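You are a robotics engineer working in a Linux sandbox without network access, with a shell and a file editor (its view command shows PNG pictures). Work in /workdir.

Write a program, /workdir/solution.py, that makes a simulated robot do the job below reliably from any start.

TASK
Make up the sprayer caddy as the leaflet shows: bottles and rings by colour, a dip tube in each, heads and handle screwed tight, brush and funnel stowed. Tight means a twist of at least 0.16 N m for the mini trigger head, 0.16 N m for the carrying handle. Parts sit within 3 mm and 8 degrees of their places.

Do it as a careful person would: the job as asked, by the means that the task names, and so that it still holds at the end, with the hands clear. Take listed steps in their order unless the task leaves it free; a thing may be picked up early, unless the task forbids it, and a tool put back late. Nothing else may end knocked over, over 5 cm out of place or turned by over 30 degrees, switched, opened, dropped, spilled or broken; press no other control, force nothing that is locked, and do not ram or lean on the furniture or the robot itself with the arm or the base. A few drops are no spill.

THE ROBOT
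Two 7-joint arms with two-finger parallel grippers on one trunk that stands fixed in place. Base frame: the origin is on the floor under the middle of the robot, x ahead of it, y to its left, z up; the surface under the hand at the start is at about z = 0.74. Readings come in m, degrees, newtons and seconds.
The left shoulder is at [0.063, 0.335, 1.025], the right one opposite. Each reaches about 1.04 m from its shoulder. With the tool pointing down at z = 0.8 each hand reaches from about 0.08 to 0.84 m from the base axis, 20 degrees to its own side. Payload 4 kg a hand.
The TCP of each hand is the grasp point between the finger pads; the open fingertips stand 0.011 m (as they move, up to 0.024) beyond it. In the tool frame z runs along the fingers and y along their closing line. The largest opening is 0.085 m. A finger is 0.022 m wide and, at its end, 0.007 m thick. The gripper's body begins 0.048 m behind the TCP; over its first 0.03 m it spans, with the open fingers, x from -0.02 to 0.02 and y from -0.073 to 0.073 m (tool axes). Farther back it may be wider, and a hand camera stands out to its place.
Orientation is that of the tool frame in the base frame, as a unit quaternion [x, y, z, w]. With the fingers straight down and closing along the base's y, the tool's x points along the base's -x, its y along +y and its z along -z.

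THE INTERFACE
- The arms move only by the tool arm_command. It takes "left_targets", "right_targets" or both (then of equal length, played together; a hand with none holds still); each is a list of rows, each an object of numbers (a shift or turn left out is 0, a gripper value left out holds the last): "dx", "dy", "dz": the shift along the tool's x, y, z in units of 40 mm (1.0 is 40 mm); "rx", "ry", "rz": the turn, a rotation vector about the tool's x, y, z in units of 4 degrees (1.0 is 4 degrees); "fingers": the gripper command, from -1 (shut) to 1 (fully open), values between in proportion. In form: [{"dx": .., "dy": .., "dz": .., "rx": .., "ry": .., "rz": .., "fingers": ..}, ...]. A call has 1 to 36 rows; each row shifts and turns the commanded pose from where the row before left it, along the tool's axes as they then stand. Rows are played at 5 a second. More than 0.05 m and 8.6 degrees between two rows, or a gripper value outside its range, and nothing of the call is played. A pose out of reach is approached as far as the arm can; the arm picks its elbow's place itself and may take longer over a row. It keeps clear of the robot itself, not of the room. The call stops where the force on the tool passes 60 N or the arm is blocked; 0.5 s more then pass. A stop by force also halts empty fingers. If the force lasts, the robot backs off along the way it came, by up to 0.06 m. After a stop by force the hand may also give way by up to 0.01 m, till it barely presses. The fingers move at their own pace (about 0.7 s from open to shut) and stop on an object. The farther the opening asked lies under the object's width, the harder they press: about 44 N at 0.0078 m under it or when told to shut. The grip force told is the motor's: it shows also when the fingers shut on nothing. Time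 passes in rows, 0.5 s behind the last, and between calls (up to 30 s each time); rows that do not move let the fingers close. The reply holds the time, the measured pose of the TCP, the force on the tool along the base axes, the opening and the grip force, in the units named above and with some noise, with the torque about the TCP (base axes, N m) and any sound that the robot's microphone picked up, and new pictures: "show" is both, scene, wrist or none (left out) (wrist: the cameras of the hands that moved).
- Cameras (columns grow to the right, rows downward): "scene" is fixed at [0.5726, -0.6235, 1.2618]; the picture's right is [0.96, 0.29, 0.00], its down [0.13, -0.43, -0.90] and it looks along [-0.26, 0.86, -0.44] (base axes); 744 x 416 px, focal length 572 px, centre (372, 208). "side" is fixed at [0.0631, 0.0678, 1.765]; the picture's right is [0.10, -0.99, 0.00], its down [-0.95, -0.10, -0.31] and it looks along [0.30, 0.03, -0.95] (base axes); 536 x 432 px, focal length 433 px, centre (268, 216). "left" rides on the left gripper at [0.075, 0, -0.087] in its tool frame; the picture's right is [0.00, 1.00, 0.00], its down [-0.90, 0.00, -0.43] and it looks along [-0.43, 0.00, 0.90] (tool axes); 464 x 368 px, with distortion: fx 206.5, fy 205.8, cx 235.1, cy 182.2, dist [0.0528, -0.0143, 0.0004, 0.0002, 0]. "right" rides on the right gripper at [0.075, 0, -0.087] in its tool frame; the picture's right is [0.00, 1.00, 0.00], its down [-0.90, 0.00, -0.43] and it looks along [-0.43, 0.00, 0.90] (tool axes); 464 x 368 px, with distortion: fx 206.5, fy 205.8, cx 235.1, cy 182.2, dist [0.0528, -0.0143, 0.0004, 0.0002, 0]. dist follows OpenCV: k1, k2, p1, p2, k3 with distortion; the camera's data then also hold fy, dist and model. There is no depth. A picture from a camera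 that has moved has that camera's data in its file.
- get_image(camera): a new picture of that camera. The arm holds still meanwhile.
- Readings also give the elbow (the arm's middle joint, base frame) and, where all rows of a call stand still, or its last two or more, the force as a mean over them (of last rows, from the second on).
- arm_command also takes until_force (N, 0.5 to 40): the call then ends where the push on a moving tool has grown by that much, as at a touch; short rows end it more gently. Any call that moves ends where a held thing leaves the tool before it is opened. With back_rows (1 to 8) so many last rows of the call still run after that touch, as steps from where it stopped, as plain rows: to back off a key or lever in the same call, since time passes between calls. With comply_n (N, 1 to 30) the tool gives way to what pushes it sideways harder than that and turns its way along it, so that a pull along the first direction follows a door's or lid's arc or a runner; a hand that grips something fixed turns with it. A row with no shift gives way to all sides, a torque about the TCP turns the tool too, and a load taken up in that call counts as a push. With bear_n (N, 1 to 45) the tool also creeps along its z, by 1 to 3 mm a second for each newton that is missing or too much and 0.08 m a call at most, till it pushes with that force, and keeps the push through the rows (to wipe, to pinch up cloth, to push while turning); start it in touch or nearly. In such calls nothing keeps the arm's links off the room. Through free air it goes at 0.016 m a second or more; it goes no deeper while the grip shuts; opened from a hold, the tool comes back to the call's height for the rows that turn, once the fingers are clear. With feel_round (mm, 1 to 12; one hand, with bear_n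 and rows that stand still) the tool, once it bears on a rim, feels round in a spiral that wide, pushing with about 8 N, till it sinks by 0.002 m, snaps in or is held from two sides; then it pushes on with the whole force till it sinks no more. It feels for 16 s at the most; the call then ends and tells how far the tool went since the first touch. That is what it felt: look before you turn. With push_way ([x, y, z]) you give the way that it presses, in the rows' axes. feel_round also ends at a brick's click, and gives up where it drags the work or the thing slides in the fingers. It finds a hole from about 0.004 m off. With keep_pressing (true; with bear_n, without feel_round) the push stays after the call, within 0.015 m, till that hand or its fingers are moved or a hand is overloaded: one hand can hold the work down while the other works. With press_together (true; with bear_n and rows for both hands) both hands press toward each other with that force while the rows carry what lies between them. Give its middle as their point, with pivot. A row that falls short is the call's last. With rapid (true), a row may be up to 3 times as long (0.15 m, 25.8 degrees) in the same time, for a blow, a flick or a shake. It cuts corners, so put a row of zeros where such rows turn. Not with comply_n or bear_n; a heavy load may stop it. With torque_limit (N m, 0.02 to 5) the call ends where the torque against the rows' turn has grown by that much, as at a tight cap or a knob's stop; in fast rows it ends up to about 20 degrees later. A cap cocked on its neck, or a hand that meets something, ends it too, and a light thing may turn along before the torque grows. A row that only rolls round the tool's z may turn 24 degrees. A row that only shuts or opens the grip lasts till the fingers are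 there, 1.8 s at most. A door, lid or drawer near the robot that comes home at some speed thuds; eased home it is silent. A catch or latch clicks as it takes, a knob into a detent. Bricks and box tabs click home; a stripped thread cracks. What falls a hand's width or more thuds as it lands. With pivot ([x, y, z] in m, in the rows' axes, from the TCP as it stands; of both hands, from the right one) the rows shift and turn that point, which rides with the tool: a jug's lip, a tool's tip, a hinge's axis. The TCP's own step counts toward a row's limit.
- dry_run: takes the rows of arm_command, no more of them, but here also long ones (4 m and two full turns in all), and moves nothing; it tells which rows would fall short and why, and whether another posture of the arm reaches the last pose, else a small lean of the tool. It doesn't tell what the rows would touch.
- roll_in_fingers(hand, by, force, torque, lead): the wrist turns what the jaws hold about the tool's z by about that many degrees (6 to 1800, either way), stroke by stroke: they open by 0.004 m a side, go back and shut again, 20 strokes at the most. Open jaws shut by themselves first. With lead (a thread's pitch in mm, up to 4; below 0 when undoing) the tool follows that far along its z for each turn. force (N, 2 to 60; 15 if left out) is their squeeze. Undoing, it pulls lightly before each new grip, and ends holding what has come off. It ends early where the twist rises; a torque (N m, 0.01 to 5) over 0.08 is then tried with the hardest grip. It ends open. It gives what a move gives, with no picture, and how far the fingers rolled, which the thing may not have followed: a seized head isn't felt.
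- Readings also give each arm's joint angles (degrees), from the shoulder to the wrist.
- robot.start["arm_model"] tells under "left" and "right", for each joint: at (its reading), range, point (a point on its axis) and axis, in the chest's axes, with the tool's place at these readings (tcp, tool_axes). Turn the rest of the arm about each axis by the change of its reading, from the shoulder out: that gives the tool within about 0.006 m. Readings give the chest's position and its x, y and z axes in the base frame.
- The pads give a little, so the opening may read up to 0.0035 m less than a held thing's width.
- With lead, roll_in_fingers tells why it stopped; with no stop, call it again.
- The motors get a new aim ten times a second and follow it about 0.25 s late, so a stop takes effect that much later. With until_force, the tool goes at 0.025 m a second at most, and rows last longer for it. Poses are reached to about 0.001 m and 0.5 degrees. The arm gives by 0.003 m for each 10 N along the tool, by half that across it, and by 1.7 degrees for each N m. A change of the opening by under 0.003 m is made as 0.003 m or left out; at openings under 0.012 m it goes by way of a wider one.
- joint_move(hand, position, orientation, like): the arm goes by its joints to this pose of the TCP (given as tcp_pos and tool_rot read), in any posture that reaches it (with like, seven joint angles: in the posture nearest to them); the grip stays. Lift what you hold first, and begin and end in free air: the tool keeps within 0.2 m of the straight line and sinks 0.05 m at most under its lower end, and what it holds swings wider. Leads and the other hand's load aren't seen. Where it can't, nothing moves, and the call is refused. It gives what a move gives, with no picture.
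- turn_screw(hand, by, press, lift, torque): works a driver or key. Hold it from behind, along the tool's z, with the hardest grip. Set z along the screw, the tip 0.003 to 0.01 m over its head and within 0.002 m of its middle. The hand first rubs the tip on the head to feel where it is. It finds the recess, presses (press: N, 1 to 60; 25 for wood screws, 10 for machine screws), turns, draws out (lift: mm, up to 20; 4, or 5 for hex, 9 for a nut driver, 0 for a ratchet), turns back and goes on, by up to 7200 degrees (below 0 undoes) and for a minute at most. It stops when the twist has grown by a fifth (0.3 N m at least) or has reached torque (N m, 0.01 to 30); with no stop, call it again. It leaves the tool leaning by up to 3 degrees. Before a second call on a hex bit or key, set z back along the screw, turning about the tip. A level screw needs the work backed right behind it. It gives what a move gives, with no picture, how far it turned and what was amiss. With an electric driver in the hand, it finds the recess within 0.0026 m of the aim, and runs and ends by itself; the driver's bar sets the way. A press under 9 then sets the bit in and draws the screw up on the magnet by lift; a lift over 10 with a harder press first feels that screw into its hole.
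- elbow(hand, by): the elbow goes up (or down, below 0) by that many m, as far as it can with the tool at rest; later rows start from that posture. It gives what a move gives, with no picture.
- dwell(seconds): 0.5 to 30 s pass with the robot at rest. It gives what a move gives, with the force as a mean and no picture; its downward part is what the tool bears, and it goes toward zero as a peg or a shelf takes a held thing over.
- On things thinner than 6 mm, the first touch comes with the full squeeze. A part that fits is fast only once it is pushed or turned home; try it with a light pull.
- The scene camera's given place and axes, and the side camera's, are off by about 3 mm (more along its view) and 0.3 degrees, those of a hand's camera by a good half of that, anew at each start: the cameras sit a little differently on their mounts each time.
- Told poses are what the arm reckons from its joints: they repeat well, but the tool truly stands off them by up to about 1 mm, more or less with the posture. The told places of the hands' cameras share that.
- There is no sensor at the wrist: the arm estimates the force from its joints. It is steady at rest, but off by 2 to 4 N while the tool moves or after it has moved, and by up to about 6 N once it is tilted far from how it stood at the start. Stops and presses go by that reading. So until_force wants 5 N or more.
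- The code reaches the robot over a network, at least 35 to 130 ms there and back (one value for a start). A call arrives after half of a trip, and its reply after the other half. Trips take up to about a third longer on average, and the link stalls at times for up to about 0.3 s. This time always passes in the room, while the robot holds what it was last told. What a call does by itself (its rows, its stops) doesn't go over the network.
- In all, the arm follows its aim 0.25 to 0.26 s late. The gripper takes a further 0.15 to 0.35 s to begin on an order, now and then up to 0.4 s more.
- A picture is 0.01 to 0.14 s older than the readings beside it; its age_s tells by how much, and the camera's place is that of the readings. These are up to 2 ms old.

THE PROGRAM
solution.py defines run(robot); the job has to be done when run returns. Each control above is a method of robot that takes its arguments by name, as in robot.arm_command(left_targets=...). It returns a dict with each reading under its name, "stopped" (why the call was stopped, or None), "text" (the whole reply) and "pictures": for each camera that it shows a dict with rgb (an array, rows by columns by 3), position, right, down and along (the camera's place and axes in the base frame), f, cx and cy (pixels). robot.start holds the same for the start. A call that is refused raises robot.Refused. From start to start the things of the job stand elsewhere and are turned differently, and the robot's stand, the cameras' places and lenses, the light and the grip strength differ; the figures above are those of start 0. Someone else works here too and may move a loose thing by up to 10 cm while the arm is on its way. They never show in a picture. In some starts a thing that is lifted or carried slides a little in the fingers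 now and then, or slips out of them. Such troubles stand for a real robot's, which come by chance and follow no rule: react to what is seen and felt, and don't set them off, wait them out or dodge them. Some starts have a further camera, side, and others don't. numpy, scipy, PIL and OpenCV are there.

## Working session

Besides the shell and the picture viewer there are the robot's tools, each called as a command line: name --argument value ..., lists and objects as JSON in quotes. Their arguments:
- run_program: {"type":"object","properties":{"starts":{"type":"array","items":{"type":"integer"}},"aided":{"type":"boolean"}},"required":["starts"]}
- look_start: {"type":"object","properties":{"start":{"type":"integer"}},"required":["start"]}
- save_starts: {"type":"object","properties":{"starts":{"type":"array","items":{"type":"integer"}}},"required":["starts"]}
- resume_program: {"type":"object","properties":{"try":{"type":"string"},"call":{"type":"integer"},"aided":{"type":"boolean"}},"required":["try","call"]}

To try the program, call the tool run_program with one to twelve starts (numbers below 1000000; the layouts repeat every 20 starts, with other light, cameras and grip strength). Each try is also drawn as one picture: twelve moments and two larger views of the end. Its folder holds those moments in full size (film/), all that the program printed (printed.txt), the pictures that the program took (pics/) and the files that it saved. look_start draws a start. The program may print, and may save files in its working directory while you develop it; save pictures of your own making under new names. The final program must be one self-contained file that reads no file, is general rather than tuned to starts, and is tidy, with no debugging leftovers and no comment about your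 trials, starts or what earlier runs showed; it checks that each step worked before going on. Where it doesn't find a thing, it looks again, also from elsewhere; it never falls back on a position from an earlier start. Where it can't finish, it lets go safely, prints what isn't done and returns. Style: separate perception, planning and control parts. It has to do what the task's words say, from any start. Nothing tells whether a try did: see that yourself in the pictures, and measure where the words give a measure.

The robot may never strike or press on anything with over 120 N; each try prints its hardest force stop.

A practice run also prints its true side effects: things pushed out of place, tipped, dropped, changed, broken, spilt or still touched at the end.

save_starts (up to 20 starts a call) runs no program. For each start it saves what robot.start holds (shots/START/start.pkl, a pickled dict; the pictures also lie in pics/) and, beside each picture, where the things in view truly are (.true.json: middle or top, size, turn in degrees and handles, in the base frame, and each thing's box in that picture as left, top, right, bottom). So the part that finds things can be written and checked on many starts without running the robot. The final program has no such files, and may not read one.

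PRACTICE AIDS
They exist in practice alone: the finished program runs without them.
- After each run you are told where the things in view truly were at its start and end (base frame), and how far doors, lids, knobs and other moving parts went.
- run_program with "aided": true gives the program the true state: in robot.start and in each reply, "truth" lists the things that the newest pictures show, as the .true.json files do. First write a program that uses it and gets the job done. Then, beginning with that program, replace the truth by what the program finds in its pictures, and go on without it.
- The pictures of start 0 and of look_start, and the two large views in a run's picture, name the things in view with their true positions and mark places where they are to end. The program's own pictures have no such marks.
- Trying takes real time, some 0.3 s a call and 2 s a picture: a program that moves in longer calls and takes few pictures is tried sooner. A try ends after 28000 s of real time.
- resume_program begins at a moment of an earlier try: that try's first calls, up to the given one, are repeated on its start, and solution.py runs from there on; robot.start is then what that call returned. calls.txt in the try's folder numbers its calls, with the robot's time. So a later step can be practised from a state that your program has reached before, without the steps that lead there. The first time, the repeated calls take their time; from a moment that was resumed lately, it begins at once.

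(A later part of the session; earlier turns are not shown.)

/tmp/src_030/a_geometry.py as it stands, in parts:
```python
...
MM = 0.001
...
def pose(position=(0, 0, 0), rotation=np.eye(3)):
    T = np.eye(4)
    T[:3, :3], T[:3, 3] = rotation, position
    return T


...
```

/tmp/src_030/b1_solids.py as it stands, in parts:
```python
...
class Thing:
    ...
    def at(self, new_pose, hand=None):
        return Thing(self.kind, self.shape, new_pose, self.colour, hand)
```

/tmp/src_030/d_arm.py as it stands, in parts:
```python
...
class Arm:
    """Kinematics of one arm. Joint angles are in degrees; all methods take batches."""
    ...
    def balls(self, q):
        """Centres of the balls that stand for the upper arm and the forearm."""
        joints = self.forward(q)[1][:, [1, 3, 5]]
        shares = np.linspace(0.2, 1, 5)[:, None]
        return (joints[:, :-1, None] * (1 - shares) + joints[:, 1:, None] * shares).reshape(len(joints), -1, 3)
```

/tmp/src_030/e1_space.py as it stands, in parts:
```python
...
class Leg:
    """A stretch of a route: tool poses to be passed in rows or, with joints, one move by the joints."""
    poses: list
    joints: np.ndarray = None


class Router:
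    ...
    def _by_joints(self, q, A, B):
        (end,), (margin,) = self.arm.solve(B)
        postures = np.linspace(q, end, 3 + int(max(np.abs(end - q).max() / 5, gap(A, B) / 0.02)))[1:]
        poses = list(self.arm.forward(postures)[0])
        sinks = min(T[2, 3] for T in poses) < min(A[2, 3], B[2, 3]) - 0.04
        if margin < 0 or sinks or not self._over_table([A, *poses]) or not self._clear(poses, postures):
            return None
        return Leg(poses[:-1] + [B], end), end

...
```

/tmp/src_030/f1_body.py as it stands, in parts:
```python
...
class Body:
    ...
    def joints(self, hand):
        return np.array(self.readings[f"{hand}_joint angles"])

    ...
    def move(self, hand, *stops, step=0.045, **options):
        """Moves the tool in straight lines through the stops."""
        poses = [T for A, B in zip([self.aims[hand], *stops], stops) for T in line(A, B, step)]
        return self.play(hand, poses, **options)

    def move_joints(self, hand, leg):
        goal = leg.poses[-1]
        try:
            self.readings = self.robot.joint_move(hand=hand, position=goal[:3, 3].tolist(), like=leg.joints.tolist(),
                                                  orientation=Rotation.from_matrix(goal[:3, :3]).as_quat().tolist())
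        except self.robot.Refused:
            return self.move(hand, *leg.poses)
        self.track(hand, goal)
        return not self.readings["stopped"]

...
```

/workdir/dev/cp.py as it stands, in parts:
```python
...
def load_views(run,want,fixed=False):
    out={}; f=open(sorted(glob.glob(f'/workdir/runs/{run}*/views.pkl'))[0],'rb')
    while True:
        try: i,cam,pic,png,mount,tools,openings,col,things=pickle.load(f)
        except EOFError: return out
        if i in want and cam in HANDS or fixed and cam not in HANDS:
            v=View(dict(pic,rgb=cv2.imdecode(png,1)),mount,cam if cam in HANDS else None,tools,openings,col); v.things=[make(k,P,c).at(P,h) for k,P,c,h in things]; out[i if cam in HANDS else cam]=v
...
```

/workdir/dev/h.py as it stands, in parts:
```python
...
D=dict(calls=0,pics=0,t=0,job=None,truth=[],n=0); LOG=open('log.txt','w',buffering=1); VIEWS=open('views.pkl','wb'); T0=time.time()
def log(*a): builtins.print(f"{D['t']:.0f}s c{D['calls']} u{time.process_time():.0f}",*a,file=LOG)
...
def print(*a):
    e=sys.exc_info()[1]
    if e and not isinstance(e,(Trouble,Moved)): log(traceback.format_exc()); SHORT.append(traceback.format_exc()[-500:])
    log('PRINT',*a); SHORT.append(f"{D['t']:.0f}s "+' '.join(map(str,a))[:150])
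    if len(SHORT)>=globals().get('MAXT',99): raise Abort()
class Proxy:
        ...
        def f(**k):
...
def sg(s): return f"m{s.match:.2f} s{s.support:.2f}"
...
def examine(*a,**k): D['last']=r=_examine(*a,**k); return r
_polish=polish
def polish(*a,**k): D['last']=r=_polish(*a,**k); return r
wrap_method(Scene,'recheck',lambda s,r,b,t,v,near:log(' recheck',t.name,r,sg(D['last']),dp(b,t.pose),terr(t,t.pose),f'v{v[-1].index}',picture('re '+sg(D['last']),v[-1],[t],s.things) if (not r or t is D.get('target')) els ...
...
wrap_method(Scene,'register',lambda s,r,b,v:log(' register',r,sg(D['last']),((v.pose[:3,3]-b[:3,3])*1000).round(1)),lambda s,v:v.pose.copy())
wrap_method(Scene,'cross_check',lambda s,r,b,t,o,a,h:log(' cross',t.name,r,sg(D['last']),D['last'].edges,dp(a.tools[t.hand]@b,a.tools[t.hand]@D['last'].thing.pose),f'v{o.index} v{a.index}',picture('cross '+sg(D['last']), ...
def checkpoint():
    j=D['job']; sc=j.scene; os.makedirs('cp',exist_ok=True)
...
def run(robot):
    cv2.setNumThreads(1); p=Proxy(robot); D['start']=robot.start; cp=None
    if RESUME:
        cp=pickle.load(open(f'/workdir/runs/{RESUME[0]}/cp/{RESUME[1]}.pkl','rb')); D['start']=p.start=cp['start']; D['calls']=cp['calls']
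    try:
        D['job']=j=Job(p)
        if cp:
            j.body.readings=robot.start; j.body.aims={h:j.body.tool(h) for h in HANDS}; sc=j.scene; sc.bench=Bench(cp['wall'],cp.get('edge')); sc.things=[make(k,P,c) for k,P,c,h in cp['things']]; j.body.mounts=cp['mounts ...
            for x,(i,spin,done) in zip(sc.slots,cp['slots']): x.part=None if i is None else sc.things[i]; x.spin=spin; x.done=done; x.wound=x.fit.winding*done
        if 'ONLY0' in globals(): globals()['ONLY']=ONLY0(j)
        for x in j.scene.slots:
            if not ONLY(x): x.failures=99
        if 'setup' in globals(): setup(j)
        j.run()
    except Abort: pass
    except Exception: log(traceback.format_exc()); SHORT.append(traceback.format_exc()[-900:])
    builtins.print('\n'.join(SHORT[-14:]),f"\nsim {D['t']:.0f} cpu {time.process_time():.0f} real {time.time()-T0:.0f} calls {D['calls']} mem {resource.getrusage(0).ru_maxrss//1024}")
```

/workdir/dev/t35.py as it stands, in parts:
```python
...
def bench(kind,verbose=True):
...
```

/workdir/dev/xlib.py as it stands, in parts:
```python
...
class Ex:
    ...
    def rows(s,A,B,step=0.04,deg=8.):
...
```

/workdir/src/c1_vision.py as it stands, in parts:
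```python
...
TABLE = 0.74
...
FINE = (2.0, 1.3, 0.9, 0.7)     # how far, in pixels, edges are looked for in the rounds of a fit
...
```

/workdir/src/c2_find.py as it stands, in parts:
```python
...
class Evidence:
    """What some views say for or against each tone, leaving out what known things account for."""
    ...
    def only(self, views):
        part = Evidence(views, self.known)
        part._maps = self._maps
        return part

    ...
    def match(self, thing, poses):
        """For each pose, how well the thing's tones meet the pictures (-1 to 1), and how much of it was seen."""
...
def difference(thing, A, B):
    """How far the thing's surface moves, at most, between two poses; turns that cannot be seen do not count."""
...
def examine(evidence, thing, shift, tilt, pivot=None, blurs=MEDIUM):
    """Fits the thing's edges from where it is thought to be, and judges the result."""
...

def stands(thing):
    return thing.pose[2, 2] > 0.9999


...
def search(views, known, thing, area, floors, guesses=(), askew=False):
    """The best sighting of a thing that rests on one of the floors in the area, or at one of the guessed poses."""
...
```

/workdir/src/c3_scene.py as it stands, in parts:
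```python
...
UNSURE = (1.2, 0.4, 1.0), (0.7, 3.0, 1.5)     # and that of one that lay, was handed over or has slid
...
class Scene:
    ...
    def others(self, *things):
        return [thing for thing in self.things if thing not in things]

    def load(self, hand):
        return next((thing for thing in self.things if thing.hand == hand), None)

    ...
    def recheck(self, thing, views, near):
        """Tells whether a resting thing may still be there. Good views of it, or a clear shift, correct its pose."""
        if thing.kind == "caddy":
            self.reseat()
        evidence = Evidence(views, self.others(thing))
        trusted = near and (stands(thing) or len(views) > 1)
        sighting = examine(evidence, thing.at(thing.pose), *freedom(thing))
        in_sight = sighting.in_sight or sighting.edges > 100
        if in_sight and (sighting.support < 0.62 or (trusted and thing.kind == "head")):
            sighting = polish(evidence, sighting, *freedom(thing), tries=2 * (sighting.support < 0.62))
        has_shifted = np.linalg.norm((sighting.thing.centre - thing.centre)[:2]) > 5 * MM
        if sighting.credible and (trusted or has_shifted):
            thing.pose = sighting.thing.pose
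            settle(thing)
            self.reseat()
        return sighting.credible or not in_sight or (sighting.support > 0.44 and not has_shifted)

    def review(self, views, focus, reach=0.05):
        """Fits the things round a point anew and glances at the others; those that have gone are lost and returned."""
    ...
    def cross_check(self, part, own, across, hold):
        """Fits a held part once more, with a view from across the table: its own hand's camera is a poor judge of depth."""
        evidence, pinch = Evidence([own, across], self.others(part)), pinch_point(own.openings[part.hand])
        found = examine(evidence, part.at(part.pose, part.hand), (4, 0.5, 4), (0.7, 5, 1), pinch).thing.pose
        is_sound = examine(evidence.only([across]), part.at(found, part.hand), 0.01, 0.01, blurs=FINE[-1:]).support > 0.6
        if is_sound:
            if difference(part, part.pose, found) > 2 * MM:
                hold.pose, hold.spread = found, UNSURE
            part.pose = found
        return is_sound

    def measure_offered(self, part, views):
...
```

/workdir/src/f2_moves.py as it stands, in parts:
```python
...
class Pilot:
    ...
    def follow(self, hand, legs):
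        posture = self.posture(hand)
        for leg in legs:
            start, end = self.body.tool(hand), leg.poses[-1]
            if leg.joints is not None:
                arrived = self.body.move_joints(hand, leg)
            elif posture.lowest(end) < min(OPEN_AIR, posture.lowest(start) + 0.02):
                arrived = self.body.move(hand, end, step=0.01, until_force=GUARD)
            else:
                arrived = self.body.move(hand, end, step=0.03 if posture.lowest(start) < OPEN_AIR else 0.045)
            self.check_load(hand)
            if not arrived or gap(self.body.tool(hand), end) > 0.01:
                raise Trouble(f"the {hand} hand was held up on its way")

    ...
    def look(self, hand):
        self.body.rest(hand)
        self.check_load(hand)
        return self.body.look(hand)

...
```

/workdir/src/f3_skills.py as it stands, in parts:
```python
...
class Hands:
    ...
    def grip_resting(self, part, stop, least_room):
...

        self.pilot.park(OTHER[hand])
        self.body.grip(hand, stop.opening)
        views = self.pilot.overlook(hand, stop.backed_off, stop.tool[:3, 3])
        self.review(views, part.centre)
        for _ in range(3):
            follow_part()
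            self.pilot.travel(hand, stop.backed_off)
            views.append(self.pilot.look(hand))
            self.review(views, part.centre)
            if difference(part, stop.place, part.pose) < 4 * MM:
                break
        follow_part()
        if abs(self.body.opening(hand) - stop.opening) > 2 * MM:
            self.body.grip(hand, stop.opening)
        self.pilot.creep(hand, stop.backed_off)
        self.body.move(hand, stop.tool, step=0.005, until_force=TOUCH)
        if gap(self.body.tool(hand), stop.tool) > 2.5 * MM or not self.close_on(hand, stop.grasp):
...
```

View /workdir/v/m.png

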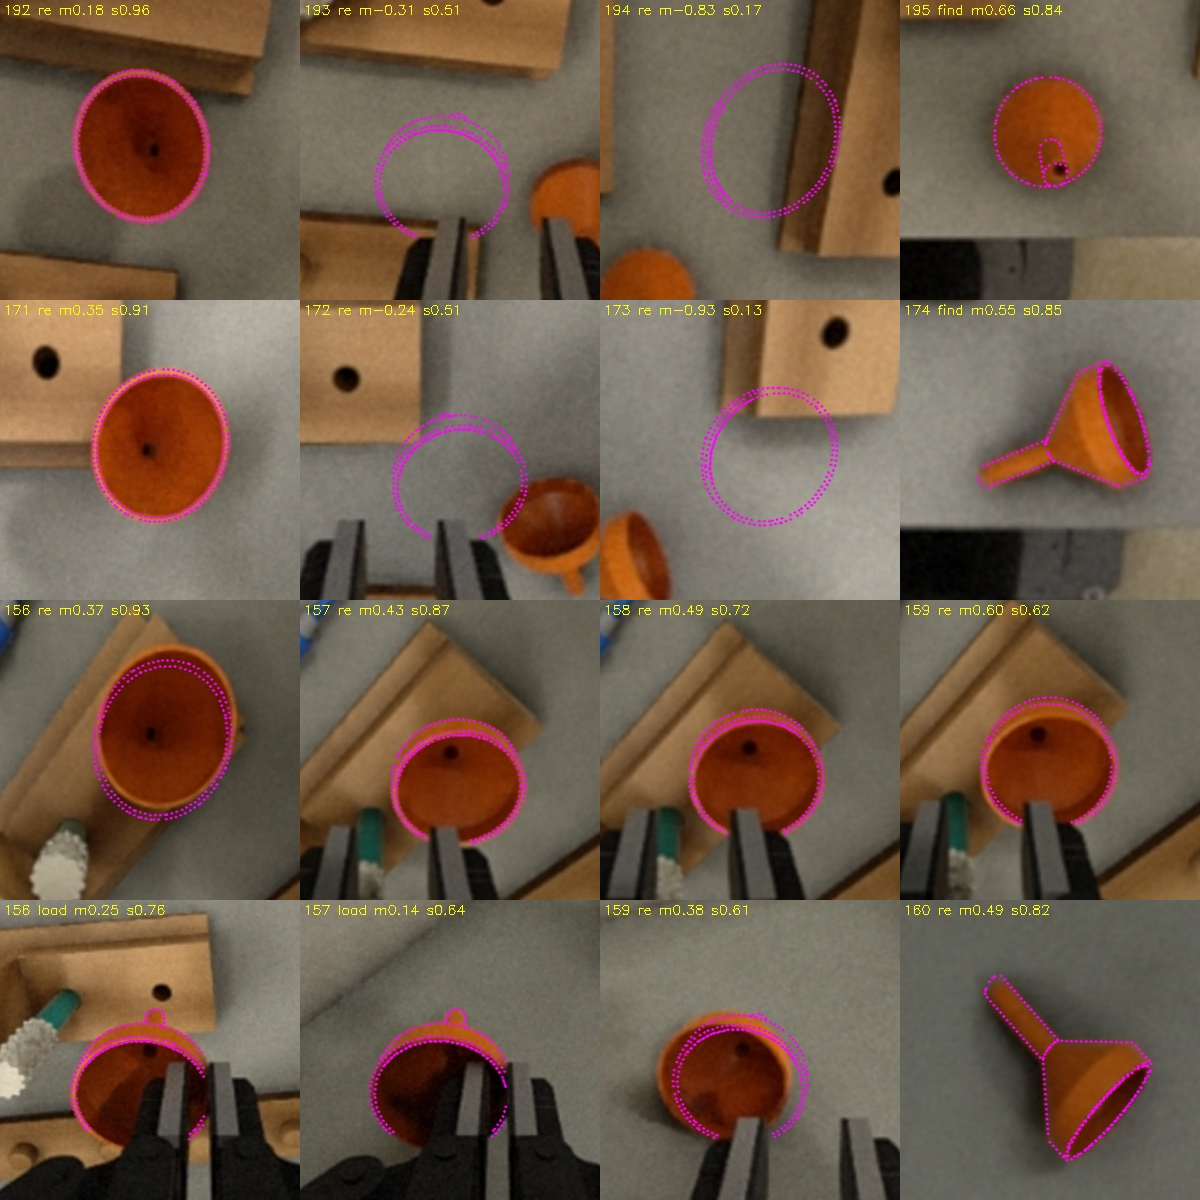

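```bash
cd /workdir && cat src/d_arm.py; sed -n 55,97p src/e1_space.py; for f in runs/0{29,30}*/log.txt; do grep -B1 -A1 "REFUSED joint" $f | grep -v "^--" | sed -E 's/ F \[.*\] Mz.* q / q /' | cut -c1-130 | sed "s/^/${f:14:2} /"; done; sed -n 778,782p runs/030_start35/calls.txt | cut -c1-400
```

```text
# ======================================================================================
# Planning: the arms
# ======================================================================================

class Arm:
    """Kinematics of one arm. Joint angles are in degrees; all methods take batches."""

    # Working range of the joints: elbow up and wrist unflipped, so that postures connect smoothly.
    LOW = np.array([-150.0, -40.0, -100.0, 14.0, -155.0, 14.0, -166.0])
    HIGH = np.array([150.0, 95.0, 100.0, 141.0, 155.0, 112.0, 166.0])
    GIRTH = 0.065       # radius of the links

    def __init__(self, model, start):
        chest = pose(start["chest position"], np.array(start["chest axes"]).T)
        self.zero = np.array(model["at"])
        self.points = carry(chest, model["point"])
        self.axes = unit(np.array(model["axis"]) @ chest[:3, :3].T)
        self.tool = chest @ pose(model["tcp"], orthonormal(np.array(model["tool_axes"]).T))
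        self.skews = np.array([np.cross(np.eye(3), axis) for axis in self.axes])
        self.shoulder = self.points[1]
        self.trunk = self.shoulder + np.outer([-0.2, -0.1, 0.0, 0.08], Z)     # balls that stay wherever the arm goes
        self.upper_arm = np.linalg.norm(self.points[3] - self.points[1])
        self.forearm = np.linalg.norm(self.points[5] - self.points[3])
        self.wrist_to_tcp = np.linalg.norm(self.tool[:3, 3] - self.points[5])

    def forward(self, q):
        """Tool poses, joint points and joint axes."""
        angles = np.radians(np.atleast_2d(q) - self.zero)
        n = len(angles)
        R, t = np.tile(np.eye(3), (n, 1, 1)), np.zeros((n, 3))
        points, axes = np.empty((n, 7, 3)), np.empty((n, 7, 3))
        sin, cos = np.sin(angles)[..., None, None], np.cos(angles)[..., None, None]
        for j, skew in enumerate(self.skews):
            points[:, j], axes[:, j] = R @ self.points[j] + t, R @ self.axes[j]
            R = R @ (np.eye(3) + sin[:, j] * skew + (1 - cos[:, j]) * (skew @ skew))
            t = points[:, j] - R @ self.points[j]
        T = np.tile(np.eye(4), (n, 1, 1))
        T[:, :3, :3], T[:, :3, 3] = R @ self.tool[:3, :3], R @ self.tool[:3, 3] + t
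        return T, points, axes

    def _linearise(self, q, goals):
        T, points, axes = self.forward(q)
        spin = Rotation.from_matrix(goals[:, :3, :3] @ T[:, :3, :3].transpose(0, 2, 1)).as_rotvec()
        error = np.hstack([goals[:, :3, 3] - T[:, :3, 3], 0.3 * spin])
        J = np.concatenate([np.cross(axes, T[:, None, :3, 3] - points), 0.3 * axes], axis=2)
        inverse = J @ np.linalg.inv(J.transpose(0, 2, 1) @ J + 1e-4 * np.eye(6))
        return error, J, inverse

    def _first_guess(self, goals):
        wrist = goals[:, :3, 3] - self.wrist_to_tcp * goals[:, :3, 2] - self.shoulder
        a, b = self.upper_arm, self.forearm
        span = np.clip(np.linalg.norm(wrist, axis=1), 0.2, 0.995 * (a + b))
        q = np.zeros((len(goals), 7))
        q[:, 0] = np.sign(self.axes[0, 2]) * np.degrees(np.arctan2(wrist[:, 1], wrist[:, 0]))
        q[:, 1] = angle_between(wrist, Z) - np.degrees(np.arccos((a * a + span ** 2 - b * b) / (2 * a * span)))
        q[:, 3] = 180 - np.degrees(np.arccos((a * a + b * b - span ** 2) / (2 * a * b)))
        q[:, 5] = 60
        for joint, column in ((4, 2), (5, 2), (6, 0)):
            T, _, axes = self.forward(q)
            axis, have, want = axes[:, joint], T[:, :3, column], goals[:, :3, column]
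            along = np.sum(have * axis, 1) * np.sum(want * axis, 1)
            q[:, joint] += np.degrees(np.arctan2(np.sum(np.cross(have, want) * axis, 1),
                                                 np.sum(have * want, 1) - along))
        return q

    def solve(self, goals):
        """A relaxed posture for each goal and its margin to the working range (negative: out of reach)."""
        goals = np.asarray(goals).reshape(-1, 4, 4)
        q = self._first_guess(goals)
        for step in range(16):
            error, J, inverse = self._linearise(q, goals)
            relax = np.zeros_like(q)
            if step < 13:
                relax[:, 2] = -0.15 * q[:, 2]
                relax += 1.2 * (np.maximum(self.LOW + 20 - q, 0) - np.maximum(q - self.HIGH + 20, 0))
                relax[:, 6] = 0
                relax = np.radians(np.clip(relax, -20, 20))
            wanted = error - np.einsum("nji,nj->ni", J, relax)
            q = q + np.clip(np.degrees(relax + np.einsum("nji,ni->nj", inverse, wanted)), -25, 25)
        q = wrap(q)
        missed = np.linalg.norm(self._linearise(q, goals)[0], axis=1) > 1 * MM
        return q, np.where(missed, -99.0, self.margin(q))

    def follow(self, q, path):
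        """The postures that least joint motion gives along a path of tool poses; None if it falls short."""
        postures, q = [], np.array([q], float)
        for goal in path:
            for _ in range(3):
                error, _, inverse = self._linearise(q, goal[None])
                q = q + np.degrees(inverse[0] @ error[0])
            if np.linalg.norm(error) > 4 * MM:
                return None
            postures.append(q[0])
        return np.array(postures)

    def margin(self, q):
        return np.minimum(q - self.LOW, self.HIGH - q).min(axis=-1)

    def balls(self, q):
        """Centres of the balls that stand for the upper arm and the forearm."""
        joints = self.forward(q)[1][:, [1, 3, 5]]
        shares = np.linspace(0.2, 1, 5)[:, None]
        return (joints[:, :-1, None] * (1 - shares) + joints[:, 1:, None] * shares).reshape(len(joints), -1, 3)
        """The hand and its load as things in the base frame."""
        hand = Thing("gripper", whole_hand(self.opening), self.tool)
        return [hand] + ([self.load.at(self.tool @ self.load.pose)] if self.load else [])

    def lowest(self, tool):
        """The height of the lowest point of hand and load at a tool pose."""
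        bodies = replace(self, tool=tool).bodies()
        return min(carry(body.pose, body.shape.corners)[:, 2].min() for body in bodies)


class Space:
    """The room as one arm meets it: table, wall, the robot's stand, things and the other arm."""

    STAND = 0.13        # the hands stay ahead of this x

    def __init__(self, arm, things, bench, other_balls):
        self.arm, self.things, self.bench, self.balls = arm, list(things), bench, other_balls

    def bounds(self, shape, poses):
        """For each pose, the room to the table, the wall and the stand."""
        corners = shape.corners @ poses[..., :3, :3].swapaxes(-1, -2) + poses[..., None, :3, 3]
        low, high = [self.STAND, -np.inf, TABLE - 1.5 * MM], [np.inf, self.bench.wall - 4 * MM, np.inf]
        return np.minimum(corners - low, high - corners).min(axis=(-1, -2))

    def room(self, shape, T, also=()):
        to_arm = shape.distance(carry(invert(T), self.balls)).min() - Arm.GIRTH
        return separation(shape, T, self.things + list(also), min(FAR, self.bounds(shape, T), to_arm))

    def elbow_room(self, q):
        """For each posture, how near the arm's links come to anything."""
        balls = self.arm.balls(q)
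        room = np.minimum(self.bench.wall - balls[..., 1], balls[..., 2] - TABLE)
        room = np.minimum(room, np.linalg.norm(balls[:, :, None] - self.balls, axis=3).min(axis=2) - Arm.GIRTH)
        for thing in self.things:
            near = np.linalg.norm(balls - thing.centre, axis=2) < thing.shape.radius + Arm.GIRTH + FAR
            room[near] = np.minimum(room[near], thing.shape.distance(carry(invert(thing.pose), balls[near])))
        return room.min(axis=1) - Arm.GIRTH

    def carrying(self, T, opening, load):
        """The room round a hand and its load."""
        room = self.room(whole_hand(opening), T)
        return min(room, self.room(load.shape, T @ load.pose)) if load else room

24 1071s c650 u73 FIT head at the blue pocket right tilt 7 w18 at [0.4986 0.1257 0.8936] cost 0.02 open 0.032 rise 0.025
24 1071s c650 u73 REFUSED joint_move it found no way there; nothing moved
24 1077s c652 u73    . arm_c r 27  [0.5876 0.1205 0.9586] q [ 36  58 -26  33  27  87 126]
25 1000s c593 u71 FIT head at the red pocket left tilt 2 w18 at [0.5878 0.0356 0.8958] cost 0.00 open 0.032 rise 0.025
25 1000s c593 u71 REFUSED joint_move it found no way there; nothing moved
25 1008s c595 u71    . arm_c l 36  [ 0.576  -0.0392  1.0037] q [ 46  43  25  53 -17  80 -54]
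25 1194s c688 u79    . arm_c r 4  [0.3717 0.2842 0.9018] q [68 66 -2 22 15 94 82]
25 1194s c688 u79 REFUSED joint_move it found no way there; nothing moved
25 1202s c690 u79    . arm_c r 36  [0.4183 0.0772 0.9405] q [ 20  49  -3  78 -50  82  -3]
26 1010s c615 u73 FIT head at the red pocket right tilt 2 w18 at [0.5271 0.048  0.8939] cost 0.00 open 0.032 rise 0.025
26 1010s c615 u73 REFUSED joint_move it found no way there; nothing moved
26 1018s c617 u73    . arm_c r 36  [0.5801 0.0236 0.9494] q [ 29  50  -5  48  -2  83 120]
27 742s c469 u62 FIT head at the green pocket right tilt 1 w18 at [0.4995 0.1127 0.8946] cost 0.00 open 0.032 rise 0.025
27 742s c469 u62 REFUSED joint_move it found no way there; nothing moved
27 749s c471 u62    . arm_c r 31  [0.5763 0.1065 0.958 ] q [ 35  60 -27  27  24  94 128]
29 1410s c890 u79 FIT head at the yellow pocket right tilt 5 w18 at [0.4274 0.1547 0.896 ] cost 0.08 open 0.032 rise 0.025
29 1410s c890 u80 REFUSED joint_move it found no way there; nothing moved
29 1419s c892 u80    . arm_c r 36  [0.47   0.1116 0.9493] q [ 26  48 -26  59  -2  76  50]
23 1253s c751 u70    . arm_c r 1  [ 0.4684 -0.0236  1.0344] q [  0  33  -5 100 -65  75  -4]
23 1253s c751 u70 REFUSED joint_move it found no way there; nothing moved
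23 1259s c753 u70    . arm_c r 31  [0.5315 0.0506 1.106 ] q [ 37  47  -8  23   6 109  64]
32 1308s c762 u84 FIT head at the blue pocket right tilt 1 w18 at [0.5604 0.1313 0.8945] cost 0.08 open 0.032 rise 0.025
32 1308s c762 u84 REFUSED joint_move it found no way there; nothing moved
32 1317s c764 u84    . arm_c r 36  [0.5779 0.0634 0.9637] q [ 24  55 -23  40   4  87  43]
33 1064s c683 u74 FIT head at the red pocket right tilt 1 w18 at [0.4802 0.1069 0.8954] cost 0.01 open 0.032 rise 0.025
33 1064s c683 u74 REFUSED joint_move it found no way there; nothing moved
33 1072s c685 u74    . arm_c r 36  [0.4771 0.0627 0.9428] q [ 17  48 -26  63  -8  77  32]
34 1557s c1013 u75 FIT head at the red pocket right tilt 1 w18 at [0.6067 0.063  0.8947] cost 0.00 open 0.032 rise 0.025
34 1557s c1013 u75 REFUSED joint_move it found no way there; nothing moved
34 1565s c1015 u75    . arm_c r 34  [0.607  0.063  0.9596] q [ 35  58  -3  28   3  93 133]
35 1297s c779 u79    . arm_c l 6  [0.6401 0.3785 0.9553] q [  -2   54    0   39    6  101 -150]
35 1297s c779 u79 REFUSED joint_move it found no way there; nothing moved
35 1304s c781 u79    . arm_c l 36  [0.5568 0.1323 0.9765] q [-15  50 -46  64   0  82 -23] the left upper arm leant on something, up t
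35 1610s c940 u97    . arm_c r 2  [0.4657 0.0164 1.0525] q [  19   17   -3  100  -46   50 -144]
35 1610s c940 u97 REFUSED joint_move it found no way there; nothing moved
35 1618s c942 u97    . arm_c r 32  [0.3672 0.0467 1.0809] q [ 30  28 -34  68  14  88  -5]
37 1313s c762 u72    . arm_c r 6  [0.461  0.3113 0.9695] q [ 55  61   4  22 -14  84  36]
37 1313s c762 u72 REFUSED joint_move it found no way there; nothing moved
37 1319s c764 u72    . arm_c r 27  [ 0.4588 -0.0014  1.006 ] q [ 41  23  27  98 -49  62 -83]
37 1549s c917 u87    . arm_c r 4  [0.5191 0.3188 0.9296] q [ 58  65  -5  22  16  75 -33]
37 1549s c917 u87 REFUSED joint_move it found no way there; nothing moved
37 1554s c919 u87    . arm_c r 21  [0.4573 0.3776 0.9644] q [ 32  56 -33  70 -43  20 -95]
778 1293.7 s get_image
779 1296.6 s arm_command
780 1304.3 s arm_command
781 1305.3 s arm_command
782 1306.2 s arm_command
```

```bash
cd /workdir && cat > dev/t61.py <<'EOF'
from cp import *
import re
for d in sorted(glob.glob('/workdir/runs/029*')+glob.glob('/workdir/runs/030*')):
    cps=sorted(glob.glob(d+'/cp/*'),key=lambda f:int(f.split('/')[-1][:-4]))
    if not cps: continue
    cp=pickle.load(open(cps[0],'rb')); arm=Arm(cp['start']['arm_model']['left'],cp['start']); rows=[]
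    for l in open(d+'/log.txt'):
        m=re.match(r'(\d+)s .*\. (arm_c|joint) l .* q \[(.*?)\]',l)
        if m: rows.append((int(m.group(1)),m.group(2),[float(x) for x in m.group(3).split()]))
    room=(cp['wall']-arm.balls(np.array([r[2] for r in rows]))[...,1].max(axis=1)-Arm.GIRTH)*1000
    k=np.argsort(room); seen=[]
    for i in k:
        if all(abs(rows[i][0]-rows[j][0])>40 for j in seen): seen.append(i)
        if len(seen)==3: break
    print(d[-11:],round(cp['wall'],3),*[f'{room[i]:.0f}mm@{rows[i][0]}s {rows[i][1]} {np.array(rows[i][2][:4]).astype(int)}' for i in seen])
EOF
python3 dev/t61.py
```

```text
029_start20 0.536 9mm@234s arm_c [-33   8  -2 133] 16mm@1061s arm_c [-25  42 -60 102] 17mm@824s arm_c [-32  32 -65 118]
029_start21 0.586 13mm@993s arm_c [-29  57 -73  85] 18mm@1128s arm_c [-30  52 -78 102] 54mm@247s arm_c [-18  34   2 111]
029_start22 0.536 9mm@8s arm_c [-42  27 -72  89] 15mm@808s arm_c [-20  55 -76  92] 18mm@1215s arm_c [-14  38  -1  81]
029_start24 0.584 25mm@221s arm_c [-29  19  -6 104] 48mm@1190s arm_c [-10  38   9  65] 52mm@950s arm_c [-25  47 -66  97]
029_start25 0.488 11mm@901s arm_c [-13  51 -68  93] 16mm@102s arm_c [-10  36  -1  96] 23mm@9s arm_c [-19  28 -50  87]
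029_start26 0.486 12mm@1186s arm_c [-13  49 -63  86] 12mm@812s arm_c [-15  41 -66 106] 19mm@611s joint [-8 43  0 88]
029_start27 0.484 15mm@925s arm_c [-14  42 -48  90] 24mm@987s arm_c [-12  42 -45  91] 25mm@1406s arm_c [ -9  58 -60  66]
029_start28 0.486 13mm@693s arm_c [-12  52 -71  94] 24mm@9s arm_c [-24  21 -49  81] 25mm@224s arm_c [-13   8   2 132]
029_start29 0.486 16mm@1276s arm_c [-12  50 -62  87] 27mm@1603s arm_c [ -8  40   0 102] 28mm@93s arm_c [-12  18   0 128]
030_start23 0.536 18mm@848s arm_c [-23  45 -67 101] 18mm@1130s arm_c [-19  57 -70  81] 20mm@234s arm_c [-14  22   9 123]
030_start26 0.486 10mm@815s arm_c [-15  42 -66 106] 16mm@1098s arm_c [-12  50 -62  87] 19mm@599s arm_c [-8 43  0 88]
030_start30 0.486 8mm@1088s arm_c [-13  52 -66  87] 24mm@9s arm_c [-22  23 -47  87] 27mm@1512s arm_c [-10  51 -53  77]
030_start31 0.486 12mm@804s arm_c [-13  49 -61  88] 25mm@218s arm_c [-18  19  -9 117] 32mm@971s arm_c [ -8  59 -61  68]
030_start32 0.488 13mm@875s arm_c [-14  45 -65  99] 14mm@224s arm_c [-16  10   1 130] 17mm@636s joint [-9 41  0 95]
030_start33 0.484 42mm@658s arm_c [ -6  60 -67  73] 57mm@1415s arm_c [ -9  24 -26  97] 57mm@1269s joint [-3 38  1 87]
030_start34 0.486 14mm@1421s arm_c [-13  47 -62  93] 21mm@1465s arm_c [-12  46 -59  94] 26mm@85s arm_c [-4 32  6 94]
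030_start35 0.486 1mm@1304s arm_c [-15  50 -46  64] 14mm@861s arm_c [-15  40 -64 107] 16mm@1177s arm_c [-12  50 -62  87]
030_start36 0.586 11mm@825s arm_c [-31  53 -75  98] 20mm@1132s arm_c [-28  56 -68  82] 23mm@8s arm_c [-52  30 -81  94]
030_start37 0.488 11mm@1248s arm_c [-12  57 -10  62] 18mm@861s arm_c [-12  50 -60  84] 44mm@1589s arm_c [  0  10  10 115]
```

```bash
cd /workdir && python3 - <<'EOF'
def sub(f,a,b):
    s=open(f).read(); assert s.count(a)==1,(f,a,s.count(a)); open(f,'w').write(s.replace(a,b))
f='src/e1_space.py'
sub(f,'''    """A stretch of a route: tool poses to be passed in rows or, with joints, one move by the joints."""
    poses: list
    joints: np.ndarray = None''','''    """A stretch of a route: tool poses to be passed in rows or, with their postures, by the joints."""
    poses: list
    postures: np.ndarray = None''')
sub(f,'return Leg(poses[:-1] + [B], end), end','return Leg(poses[:-1] + [B], postures), end')
sub(f,'room = np.minimum(self.bench.wall - balls[..., 1], balls[..., 2] - TABLE)','room = np.minimum(self.bench.wall - self.SLACK - balls[..., 1], balls[..., 2] - TABLE)')
sub(f,'[np.inf, self.bench.wall - 4 * MM, np.inf]','[np.inf, self.bench.wall - self.SLACK, np.inf]')
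sub(f,'''    STAND = 0.13        # the hands stay ahead of this x
''','''    STAND = 0.13        # the hands stay ahead of this x
    SLACK = 4 * MM      # by which the wall may be nearer than it seems
''')
sub('src/f2_moves.py','''            if leg.joints is not None:
                arrived = self.body.move_joints(hand, leg)''','''            if leg.postures is not None:
                arrived = self.body.move_joints(hand, leg.poses, leg.postures)''')
sub('src/f1_body.py','''    def move_joints(self, hand, leg):
        goal = leg.poses[-1]
        try:
            self.readings = self.robot.joint_move(hand=hand, position=goal[:3, 3].tolist(), like=leg.joints.tolist(),
                                                  orientation=Rotation.from_matrix(goal[:3, :3]).as_quat().tolist())
        except self.robot.Refused:
            return self.move(hand, *leg.poses)
''','''    def move_joints(self, hand, poses, postures):
        """Moves the arm by its joints. A way that the robot refuses is halved, since rows would let the elbow stray."""
        goal, half = poses[-1], len(poses) // 2
        try:
            self.readings = self.robot.joint_move(hand=hand, position=goal[:3, 3].tolist(), like=postures[-1].tolist(),
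                                                  orientation=Rotation.from_matrix(goal[:3, :3]).as_quat().tolist())
        except self.robot.Refused:
            if half < 2:
                return self.move(hand, *poses)
            return self.move_joints(hand, poses[:half], postures[:half]) and self.move_joints(hand, poses[half:], postures[half:])
''')
EOF
grep -n "\.joints" dev/t5*.py dev/t8.py | head
cat > dev/t62.py <<'EOF'
from cp import *
import re,collections
res=collections.defaultdict(list)
for d in sorted(glob.glob('/workdir/runs/030*')):
    want=[]
    for l in open(d+'/log.txt'):
        m=re.search(r'recheck (.*?) True m(\S+) s(\S+) .* v(\d+)',l)
        if m and float(m.group(3))>0 and float(m.group(3))<0.72: want.append((m.group(1),int(m.group(4)),float(m.group(3)),l.split()[0]))
    V=load_views(d.split('/')[-1],{w[1]+k for w in want for k in (0,1)})
    for name,i,s,t in want:
        if i not in V: continue
        v=V[i]; things=V[i+1].things if i+1 in V and sum(x.name==name and not x.hand for x in V[i+1].things)==sum(x.name==name and not x.hand for x in v.things) else v.things
        c=[x for x in things if x.name==name and not x.hand]
        if name in('head','tube','caddy') or len(c)!=1:
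            tool=v.tools[v.hand][:3,3]; c=sorted(c,key=lambda x:np.linalg.norm(x.centre-tool))[:1]
        if not c: continue
        x=c[0]; r=examine(Evidence([v],[y for y in things if y is not x]),x.at(x.pose),0.01,0.01,blurs=FINE[-1:])
        if r.in_sight: res[x.kind].append((round(r.support,2),round(r.match,2),s,d[-2:],t))
for k,v in res.items(): print(k,len(v),sorted(v)[:7])
EOF
python3 dev/t62.py | sed 's/np.float64//g'
```

```text
dev/t50.py:8:    sp=p.space(h); po=p.posture(h); print(h,po.tool[:3,3],po.joints,'room',sp.carrying(po.tool,po.opening,None),'elbow',sp.elbow_room([po.joints]),'margin',sp.arm.margin(po.joints), 'bounds',sp.bounds(whole_hand(po.opening),po.tool))
dev/t50.py:9:    print(' balls',sp.arm.balls(po.joints)[0].round(3))
dev/t51.py:9:        out.append(f"{h[0]}:{legs and ''.join('J' if l.joints is not None else 'r' for l in legs)}({time.time()-t:.1f})")
dev/t51.py:11:        q=b.joints(h)
dev/t51.py:12:        for l in legs: q=l.joints if l.joints is not None else b.arms[h].follow(q,l.poses)[-1]
dev/t51.py:14:    q0=b.joints('left'); 
dev/t53.py:10:        q=b.joints(h).copy(); T=b.tool(h); G=shifted(T,rs.uniform(-1,1,3)*[.04,.04,.03]); q[2]+=rs.uniform(-10,10)
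dev/t53.py:18:        out.append(f"{h[0]}:{legs and ''.join('J' if l.joints is not None else 'r' for l in legs)}({time.time()-t:.1f})")
dev/t53.py:20:        q=b.joints(h)
dev/t53.py:21:        for l in legs: q=l.joints if l.joints is not None else b.arms[h].follow(q,l.poses)[-1]
bottle 57 [((0.39), (0.32), 0.5, '30', '189s'), ((0.45), (-0.24), 0.62, '35', '171s'), ((0.46), (-0.25), 0.63, '35', '215s'), ((0.46), (-0.23), 0.65, '35', '131s'), ((0.47), (-0.26), 0.56, '32', '173s'), ((0.47), (-0.25), 0.62, '32', '131s'), ((0.48), (-0.23), 0.68, '35', '90s')]
head 103 [((0.2), (-0.05), 0.7, '26', '571s'), ((0.22), (-0.39), 0.59, '33', '307s'), ((0.23), (-0.44), 0.56, '33', '435s'), ((0.25), (0.24), 0.71, '30', '794s'), ((0.26), (-0.37), 0.63, '33', '532s'), ((0.27), (-0.54), 0.67, '33', '380s'), ((0.28), (-0.45), 0.6, '33', '515s')]
brush 21 [((0.48), (-0.16), 0.62, '33', '1577s'), ((0.49), (0.01), 0.7, '30', '1844s'), ((0.52), (0.01), 0.7, '33', '1627s'), ((0.54), (-0.13), 0.67, '30', '1788s'), ((0.57), (-0.15), 0.7, '36', '1441s'), ((0.58), (-0.15), 0.59, '33', '1582s'), ((0.59), (-0.17), 0.71, '35', '1470s')]
caddy 80 [((0.34), (-0.15), 0.69, '35', '1756s'), ((0.42), (-0.53), 0.5, '33', '1446s'), ((0.49), (-0.26), 0.57, '33', '1453s'), ((0.56), (-0.09), 0.62, '30', '1891s'), ((0.57), (-0.12), 0.7, '32', '1006s'), ((0.59), (-0.24), 0.61, '35', '1150s'), ((0.61), (-0.25), 0.62, '37', '1811s')]
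tube 12 [((0.68), (-0.35), 0.67, '35', '578s'), ((0.71), (-0.52), 0.66, '33', '463s'), ((0.71), (-0.52), 0.69, '33', '463s'), ((0.73), (-0.53), 0.7, '26', '532s'), ((0.75), (-0.42), 0.7, '30', '548s'), ((0.75), (-0.3), 0.71, '35', '539s'), ((0.77), (-0.59), 0.71, '26', '493s')]
board 25 [((0.47), (0.63), 0.57, '30', '1387s'), ((0.51), (0.58), 0.66, '36', '719s'), ((0.53), (0.43), 0.7, '35', '950s'), ((0.54), (0.51), 0.68, '35', '948s'), ((0.55), (0.64), 0.64, '35', '942s'), ((0.57), (0.4), 0.65, '33', '584s'), ((0.58), (0.49), 0.69, '32', '1224s')]
handle 24 [((0.06), (-0.85), 0.09, '37', '1831s'), ((0.15), (-0.84), 0.18, '37', '1811s'), ((0.24), (-0.03), 0.56, '37', '1294s'), ((0.34), (0.24), 0.45, '37', '1249s'), ((0.35), (0.27), 0.5, '37', '1382s'), ((0.35), (0.27), 0.53, '37', '1299s'), ((0.35), (0.32), 0.49, '37', '1302s')]
rack 2 [((0.59), (0.17), 0.63, '33', '1582s'), ((0.68), (0.41), 0.67, '26', '1343s')]
funnel 2 [((0.06), (-0.84), 0.51, '34', '2049s'), ((0.24), (0.15), 0.61, '35', '1528s')]
```

```bash
cd /workdir && python3 - <<'EOF'
def sub(f,a,b):
    s=open(f).read(); assert s.count(a)==1,(f,a,s.count(a)); open(f,'w').write(s.replace(a,b))
sub('src/c2_find.py','''def stands(thing):''','''def judge(evidence, thing):
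    """How well the views bear out a thing just where it is."""
    return examine(evidence, thing.at(thing.pose, thing.hand), 0.01, 0.01, blurs=FINE[-1:])


def stands(thing):''')
f='src/c3_scene.py'
sub(f,'''        found = examine(evidence, part.at(part.pose, part.hand), (4, 0.5, 4), (0.7, 5, 1), pinch).thing.pose
        is_sound = examine(evidence.only([across]), part.at(found, part.hand), 0.01, 0.01, blurs=FINE[-1:]).support > 0.6
        if is_sound:
            if difference(part, part.pose, found) > 2 * MM:
                hold.pose, hold.spread = found, UNSURE
            part.pose = found
        return is_sound
''','''        found = examine(evidence, part.at(part.pose, part.hand), (4, 0.5, 4), (0.7, 5, 1), pinch).thing
        if judge(evidence.only([across]), found).support > 0.6:
            if difference(part, part.pose, found.pose) > 2 * MM:
                hold.pose, hold.spread = found.pose, UNSURE
            part.pose = found.pose
''')
sub(f,'''        has_shifted = np.linalg.norm''','''        if len(views) > 1:
            latest = judge(evidence.only(views[-1:]), sighting.thing)
            if latest.in_sight and latest.support < 0.3:        # it has been moved since the earlier views
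                return self.recheck(thing, views[-1:], near)
        has_shifted = np.linalg.norm''')
sub('src/f3_skills.py','''            views.append(self.pilot.look(hand))
            self.review(views, part.centre)''','''            views = views[:1] + [self.pilot.look(hand)]
            self.review(views, part.centre)''')
s=open('dev/h.py').read()
s=s.replace("log(' cross',t.name,r,sg","log(' cross',t.name,t.pose is not b,sg").replace("s.others(t))),lambda s,t,*a:t.pose.copy())\ndef checkpoint","s.others(t))),lambda s,t,*a:t.pose)\ndef checkpoint")
s=s.replace("_polish=polish\n","_judge=judge\ndef judge(*a):\n    last=D['last']; r=_judge(*a); D['judged']=r\n    if r.thing.hand is None: D['last']=last; r.in_sight and r.support<.4 and log(' latest',r.thing.name,sg(r))\n    return r\n_polish=polish\n")
s=s.replace("D['start']=robot.start; cp=None","D['start']=robot.start; cp=None\n    log('cameras',list(robot.start['pictures']))\n    if globals().get('NOSIDE'): robot.start['pictures'].pop('side',None)")
open('dev/h.py','w').write(s)
EOF
sed -i 's/l\.joints is not None/l.postures is not None/g; s/q=l\.joints if/q=l.postures[-1] if/' dev/t51.py dev/t53.py
echo "RESUME=None; MAXT=30; ONLY=lambda x: True; NOSIDE=True" > dev/cfg.py
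(time python3 dev/t51.py "range(40)") 2>&1 | cut -c1-150 | tail -45 | awk '{printf "%s | ", $0} NR%2==0{print ""}' | cut -c1-220; cat dev/t8.py | head -40
```

```text
0 0.479 [0.499 0.398 1.007] [  29.   27.   58.   90.  -24.   76. -148.] r:J(0.1) l:rrJ(0.3) l:r(0.0) l:r(0.0) l:r(0.0) l:r(0.0) | 1 0.483 [0.481 0.401 1.014] [  28.   23.   55.   92.  -20.   75. -150.] r:J(0.0) l:rJr(0.3
2 0.536 [0.521 0.247 1.03 ] [-28.  41. -74.  79.  39.  88. 137.] r:J(0.0) l:J(0.1) l:r(0.0) l:r(0.0) l:r(0.0) l:r(0.0) | 3 0.460 [0.538 0.315 1.005] [  34.   31.   53.   83.  -25.   78. -160.] r:J(0.0) l:rJ(0.3) l:r(0.0)
4 0.460 [0.465 0.281 1.097] [-13.  15. -26.  82.   7.  85. 167.] r:J(0.0) l:r(0.0) l:r(0.0) l:r(0.0) l:r(0.0) l:r(0.0) | 5 0.460 [0.46  0.289 1.067] [-23.  17. -39.  87.  11.  80. 163.] r:J(0.1) l:r(0.0) l:r(0.0) l:r(0.0
6 0.478 [0.481 0.254 1.073] [-25.  24. -54.  81.  19.  84. 152.] r:J(0.0) l:J(0.1) l:r(0.0) l:r(0.0) l:r(0.0) l:r(0.0) | 7 0.459 [0.522 0.348 1.069] [  36.   30.   67.   78.  -28.   89. -153.] r:J(0.0) l:rJ(0.2) l:r(0.0)
8 0.460 [0.495 0.223 1.035] [-11.  24. -38.  83.  15.  78. 152.] r:J(0.0) l:r(0.0) l:r(0.0) l:r(0.0) l:r(0.0) l:r(0.0) | 9 0.460 [0.499 0.216 1.033] [ -8.  24. -35.  83.  14.  77. 153.] r:J(0.0) l:r(0.0) l:r(0.0) l:r(0.0
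10 0.460 [0.464 0.283 1.07 ] [-11.  15. -23.  86.   6.  80. 168.] r:J(0.0) l:r(0.0) l:r(0.0) l:r(0.0) l:r(0.0) l:r(0.0) | 11 0.458 [0.463 0.286 1.053] [  57.   25.   76.   91.  -25.   83. -159.] r:J(0.1) l:J(0.0) l:r(0.0
12 0.460 [0.49  0.233 1.067] [ -4.  20. -24.  80.   8.  81. 160.] r:J(0.1) l:J(0.0) l:r(0.0) l:r(0.0) l:r(0.0) l:r(0.0) | 13 0.460 [0.481 0.252 1.075] [ -4.  18. -21.  81.   6.  82. 164.] r:J(0.1) l:r(0.0) l:r(0.0) l:r(0
14 0.460 [0.488 0.239 1.012] [-15.  24. -39.  88.  15.  73. 154.] r:J(0.0) l:r(0.0) l:r(0.0) l:r(0.0) l:r(0.0) l:r(0.0) | 15 0.460 [0.471 0.271 1.032] [-18.  19. -36.  90.  12.  75. 160.] r:J(0.0) l:r(0.0) l:r(0.0) l:r(0
16 0.504 [0.545 0.422 0.999] [  22.   35.   57.   81.  -29.   80. -144.] r:J(0.0) l:rrJ(0.3) l:r(0.0) l:r(0.0) l:r(0.0) l:r(0.0) | 17 0.462 [0.504 0.202 1.044] [-15.  30. -52.  79.  24.  82. 144.] r:J(0.0) l:r(0.0) l:r(0
18 0.460 [0.492 0.23  1.038] [ -8.  22. -30.  84.  11.  77. 157.] r:r(0.0) l:r(0.0) l:r(0.0) l:r(0.0) l:r(0.0) l:r(0.0) | 19 0.475 [0.488 0.393 1.079] [  32.   24.   62.   82.  -21.   87. -151.] r:J(0.0) l:rrJ(0.2) l:r(0
20 0.460 [0.519 0.376 1.086] [  28.   26.   56.   75.  -22.   90. -154.] r:J(0.0) l:rJr(0.2) l:r(0.0) l:r(0.0) l:r(0.0) l:r(0.0) | 21 0.463 [0.561 0.381 0.999] [  22.   34.   49.   78.  -25.   79. -153.] r:r(0.0) l:rJr(0
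22 0.533 [0.455 0.297 1.055] [-42.  27. -72.  89.  26.  83. 149.] r:J(0.1) l:J(0.1) l:r(0.0) l:r(0.0) l:r(0.0) l:r(0.0) | 23 0.459 [0.463 0.365 1.013] [  43.   25.   70.   97.  -24.   75. -149.] r:r(0.0) l:rrJ(0.3) l:r(0
24 0.460 [0.467 0.277 1.073] [-22.  18. -41.  84.  12.  82. 161.] r:r(0.0) l:r(0.0) l:r(0.0) l:r(0.0) l:J(0.0) l:r(0.0) | 25 0.470 [0.492 0.23  1.01 ] [-19.  28. -50.  87.  22.  75. 147.] r:J(0.0) l:r(0.0) l:r(0.0) l:J(0
26 0.460 [0.53  0.355 1.049] [  29.   28.   54.   79.  -22.   84. -157.] r:J(0.0) l:Jr(0.2) l:r(0.0) l:r(0.0) l:r(0.0) l:r(0.0) | 27 0.460 [0.486 0.244 1.011] [ -8.  21. -27.  89.  10.  72. 159.] r:J(0.0) l:r(0.0) l:r(0.
28 0.468 [0.476 0.263 1.083] [-24.  21. -49.  81.  16.  85. 156.] r:J(0.0) l:r(0.0) l:r(0.0) l:J(0.0) l:r(0.0) l:r(0.0) | 29 0.460 [0.489 0.238 1.053] [-15.  23. -40.  82.  15.  80. 154.] r:J(0.1) l:r(0.0) l:r(0.0) l:r(0
30 0.468 [0.48  0.255 1.038] [-22.  23. -47.  87.  17.  78. 154.] r:J(0.1) l:r(0.0) l:r(0.0) l:J(0.0) l:r(0.0) l:r(0.0) | 31 0.460 [0.496 0.222 1.003] [ -9.  25. -34.  87.  14.  72. 153.] r:J(0.1) l:r(0.0) l:r(0.0) l:r(0
32 0.460 [0.543 0.315 0.996] [  30.   30.   47.   83.  -22.   76. -162.] r:J(0.0) l:rJr(0.3) l:r(0.0) l:r(0.0) l:r(0.0) l:r(0.0) | 33 0.460 [0.494 0.225 1.056] [ -6.  22. -30.  81.  11.  80. 157.] r:J(0.0) l:J(0.0) l:r(0
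34 0.460 [0.423 0.179 1.079] [  2.  13. -26.  87.   6.  81. 151.] r:J(0.0) l:r(0.0) l:r(0.0) l:r(0.0) l:r(0.0) l:r(0.0) | 35 0.460 [0.468 0.274 1.068] [-11.  16. -26.  85.   7.  80. 166.] r:J(0.1) l:J(0.0) l:r(0.0) l:r(0
36 0.565 [0.438 0.323 1.044] [-52.  30. -81.  94.  30.  82. 147.] r:J(0.0) l:J(0.1) l:r(0.0) l:r(0.0) l:r(0.0) l:r(0.0) | 37 0.460 [0.48  0.255 1.028] [ -7.  19. -24.  88.   8.  74. 162.] r:J(0.1) l:r(0.0) l:r(0.0) l:r(0
38 0.460 [0.496 0.223 1.023] [-12.  25. -38.  85.  16.  76. 152.] r:J(0.0) l:r(0.0) l:r(0.0) l:r(0.0) l:r(0.0) l:r(0.0) | 39 0.569 [0.514 0.487 1.054] [   4.   26.   38.   76.  -16.   84. -147.] r:r(0.0) l:rJ(0.1) l:r(0.
 | real	0m11.642s | 
user	0m11.533s | sys	0m0.062s | 
from dv import *
def settle(t):
    low=carry(t.pose,t.shape.corners)[:,2].min()
    if low<TABLE or (t.kind!='head' and low<TABLE+.003): t.pose=shifted(t.pose,(TABLE-low)*Z)
    return t
def world(s):
    yw,T=pickle.load(open(f'/workdir/dev/world{s}.pkl','rb')); things=[settle(make(k,p,c)) for k,p,c in T]; S=load(s)[0]['start']
    rack=things[2]
    things.append(Thing('fixture',Shape([Solid(box((60,450),(-300,-70),(0,125))),Solid(box((330,600),(-500,-170),(0,300)))]),rack.pose))
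    return Bench(yw,{486:.227,536:.277,586:.327}.get(0,.33)),things,{h:Arm(S['arm_model'][h],S) for h in HANDS}
DBG={}
def desc(st):
    T=st.place@st.grasp.tool; return f"{angle_between(T[:3,2],-Z):.0f}°w{st.grasp.width/MM:.0f}"
def sim(s,routes=True,kinds=None):
    yw,things,arms=world(s); caddy=things[0]; out=[]
    P={h:Posture(arms[h].solve(PARKED[h])[0][0],PARKED[h],WIDEST) for h in HANDS}; nj=[0,0]
    def space(h,other=None):
        o=other or P[OTHER[h]]; return Space(arms[h],[t for t in things if not t.hand]+o.bodies(),yw,np.vstack([arms[OTHER[h]].balls(o.joints)[0],arms[OTHER[h]].trunk]))
    def go(h,goal,what):
        if routes:
            sp=space(h); r=Router(sp,P[h],goal).find()
            if r is None: out.append(f'NOROUTE({what})'); sp.things=[t.at(t.pose) for t in sp.things]; DBG.setdefault('r',[]).append((sp,Posture(P[h].joints,P[h].tool,P[h].opening,P[h].load and P[h].load.at(P[h].load.pose,h)),goal))
            else: nj[any(l.joints is not None for l in r)]+=1
        setp(h,goal)
    def setp(h,goal): P[h].tool=goal; P[h].joints=arms[h].solve(goal)[0][0]
    def park(h,goals):
        T=PARKED[h]
        if gap(P[h].tool,T)>.001: go(h,T,'park')
    slots=[Slot(k,c) for k in('bottle','ring','tube','head') for c in POCKETS]+[Slot(k) for k in('handle','funnel','brush')]; used=set(); bottles={}
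    J=lambda:{h:P[h].joints for h in HANDS}
    for kind in FITS:
      todo=[x for x in slots if x.kind==kind]; t0=time.time(); out.append(f'| {kind}')
      while todo:
        opts=[]
        for det in (False,True):
         for slot in todo if kind in('bottle','ring') else todo[:1]:
          seat=(bottles[slot.pocket].pose@pose([0,0,slot.fit.height]) if kind in('ring','tube','head') else caddy.pose@pose([*slot.spot,slot.fit.height]))
          for part in [t for t in things if t.kind==kind and t.colour==slot.colour and t not in used]:
            if kinds and kind not in kinds: opts.append((0,slot,seat,part,None)); break
            pl=Planner(arms,things,yw,J(),part); plan=pl.plan(slot,seat,detours=det)
```

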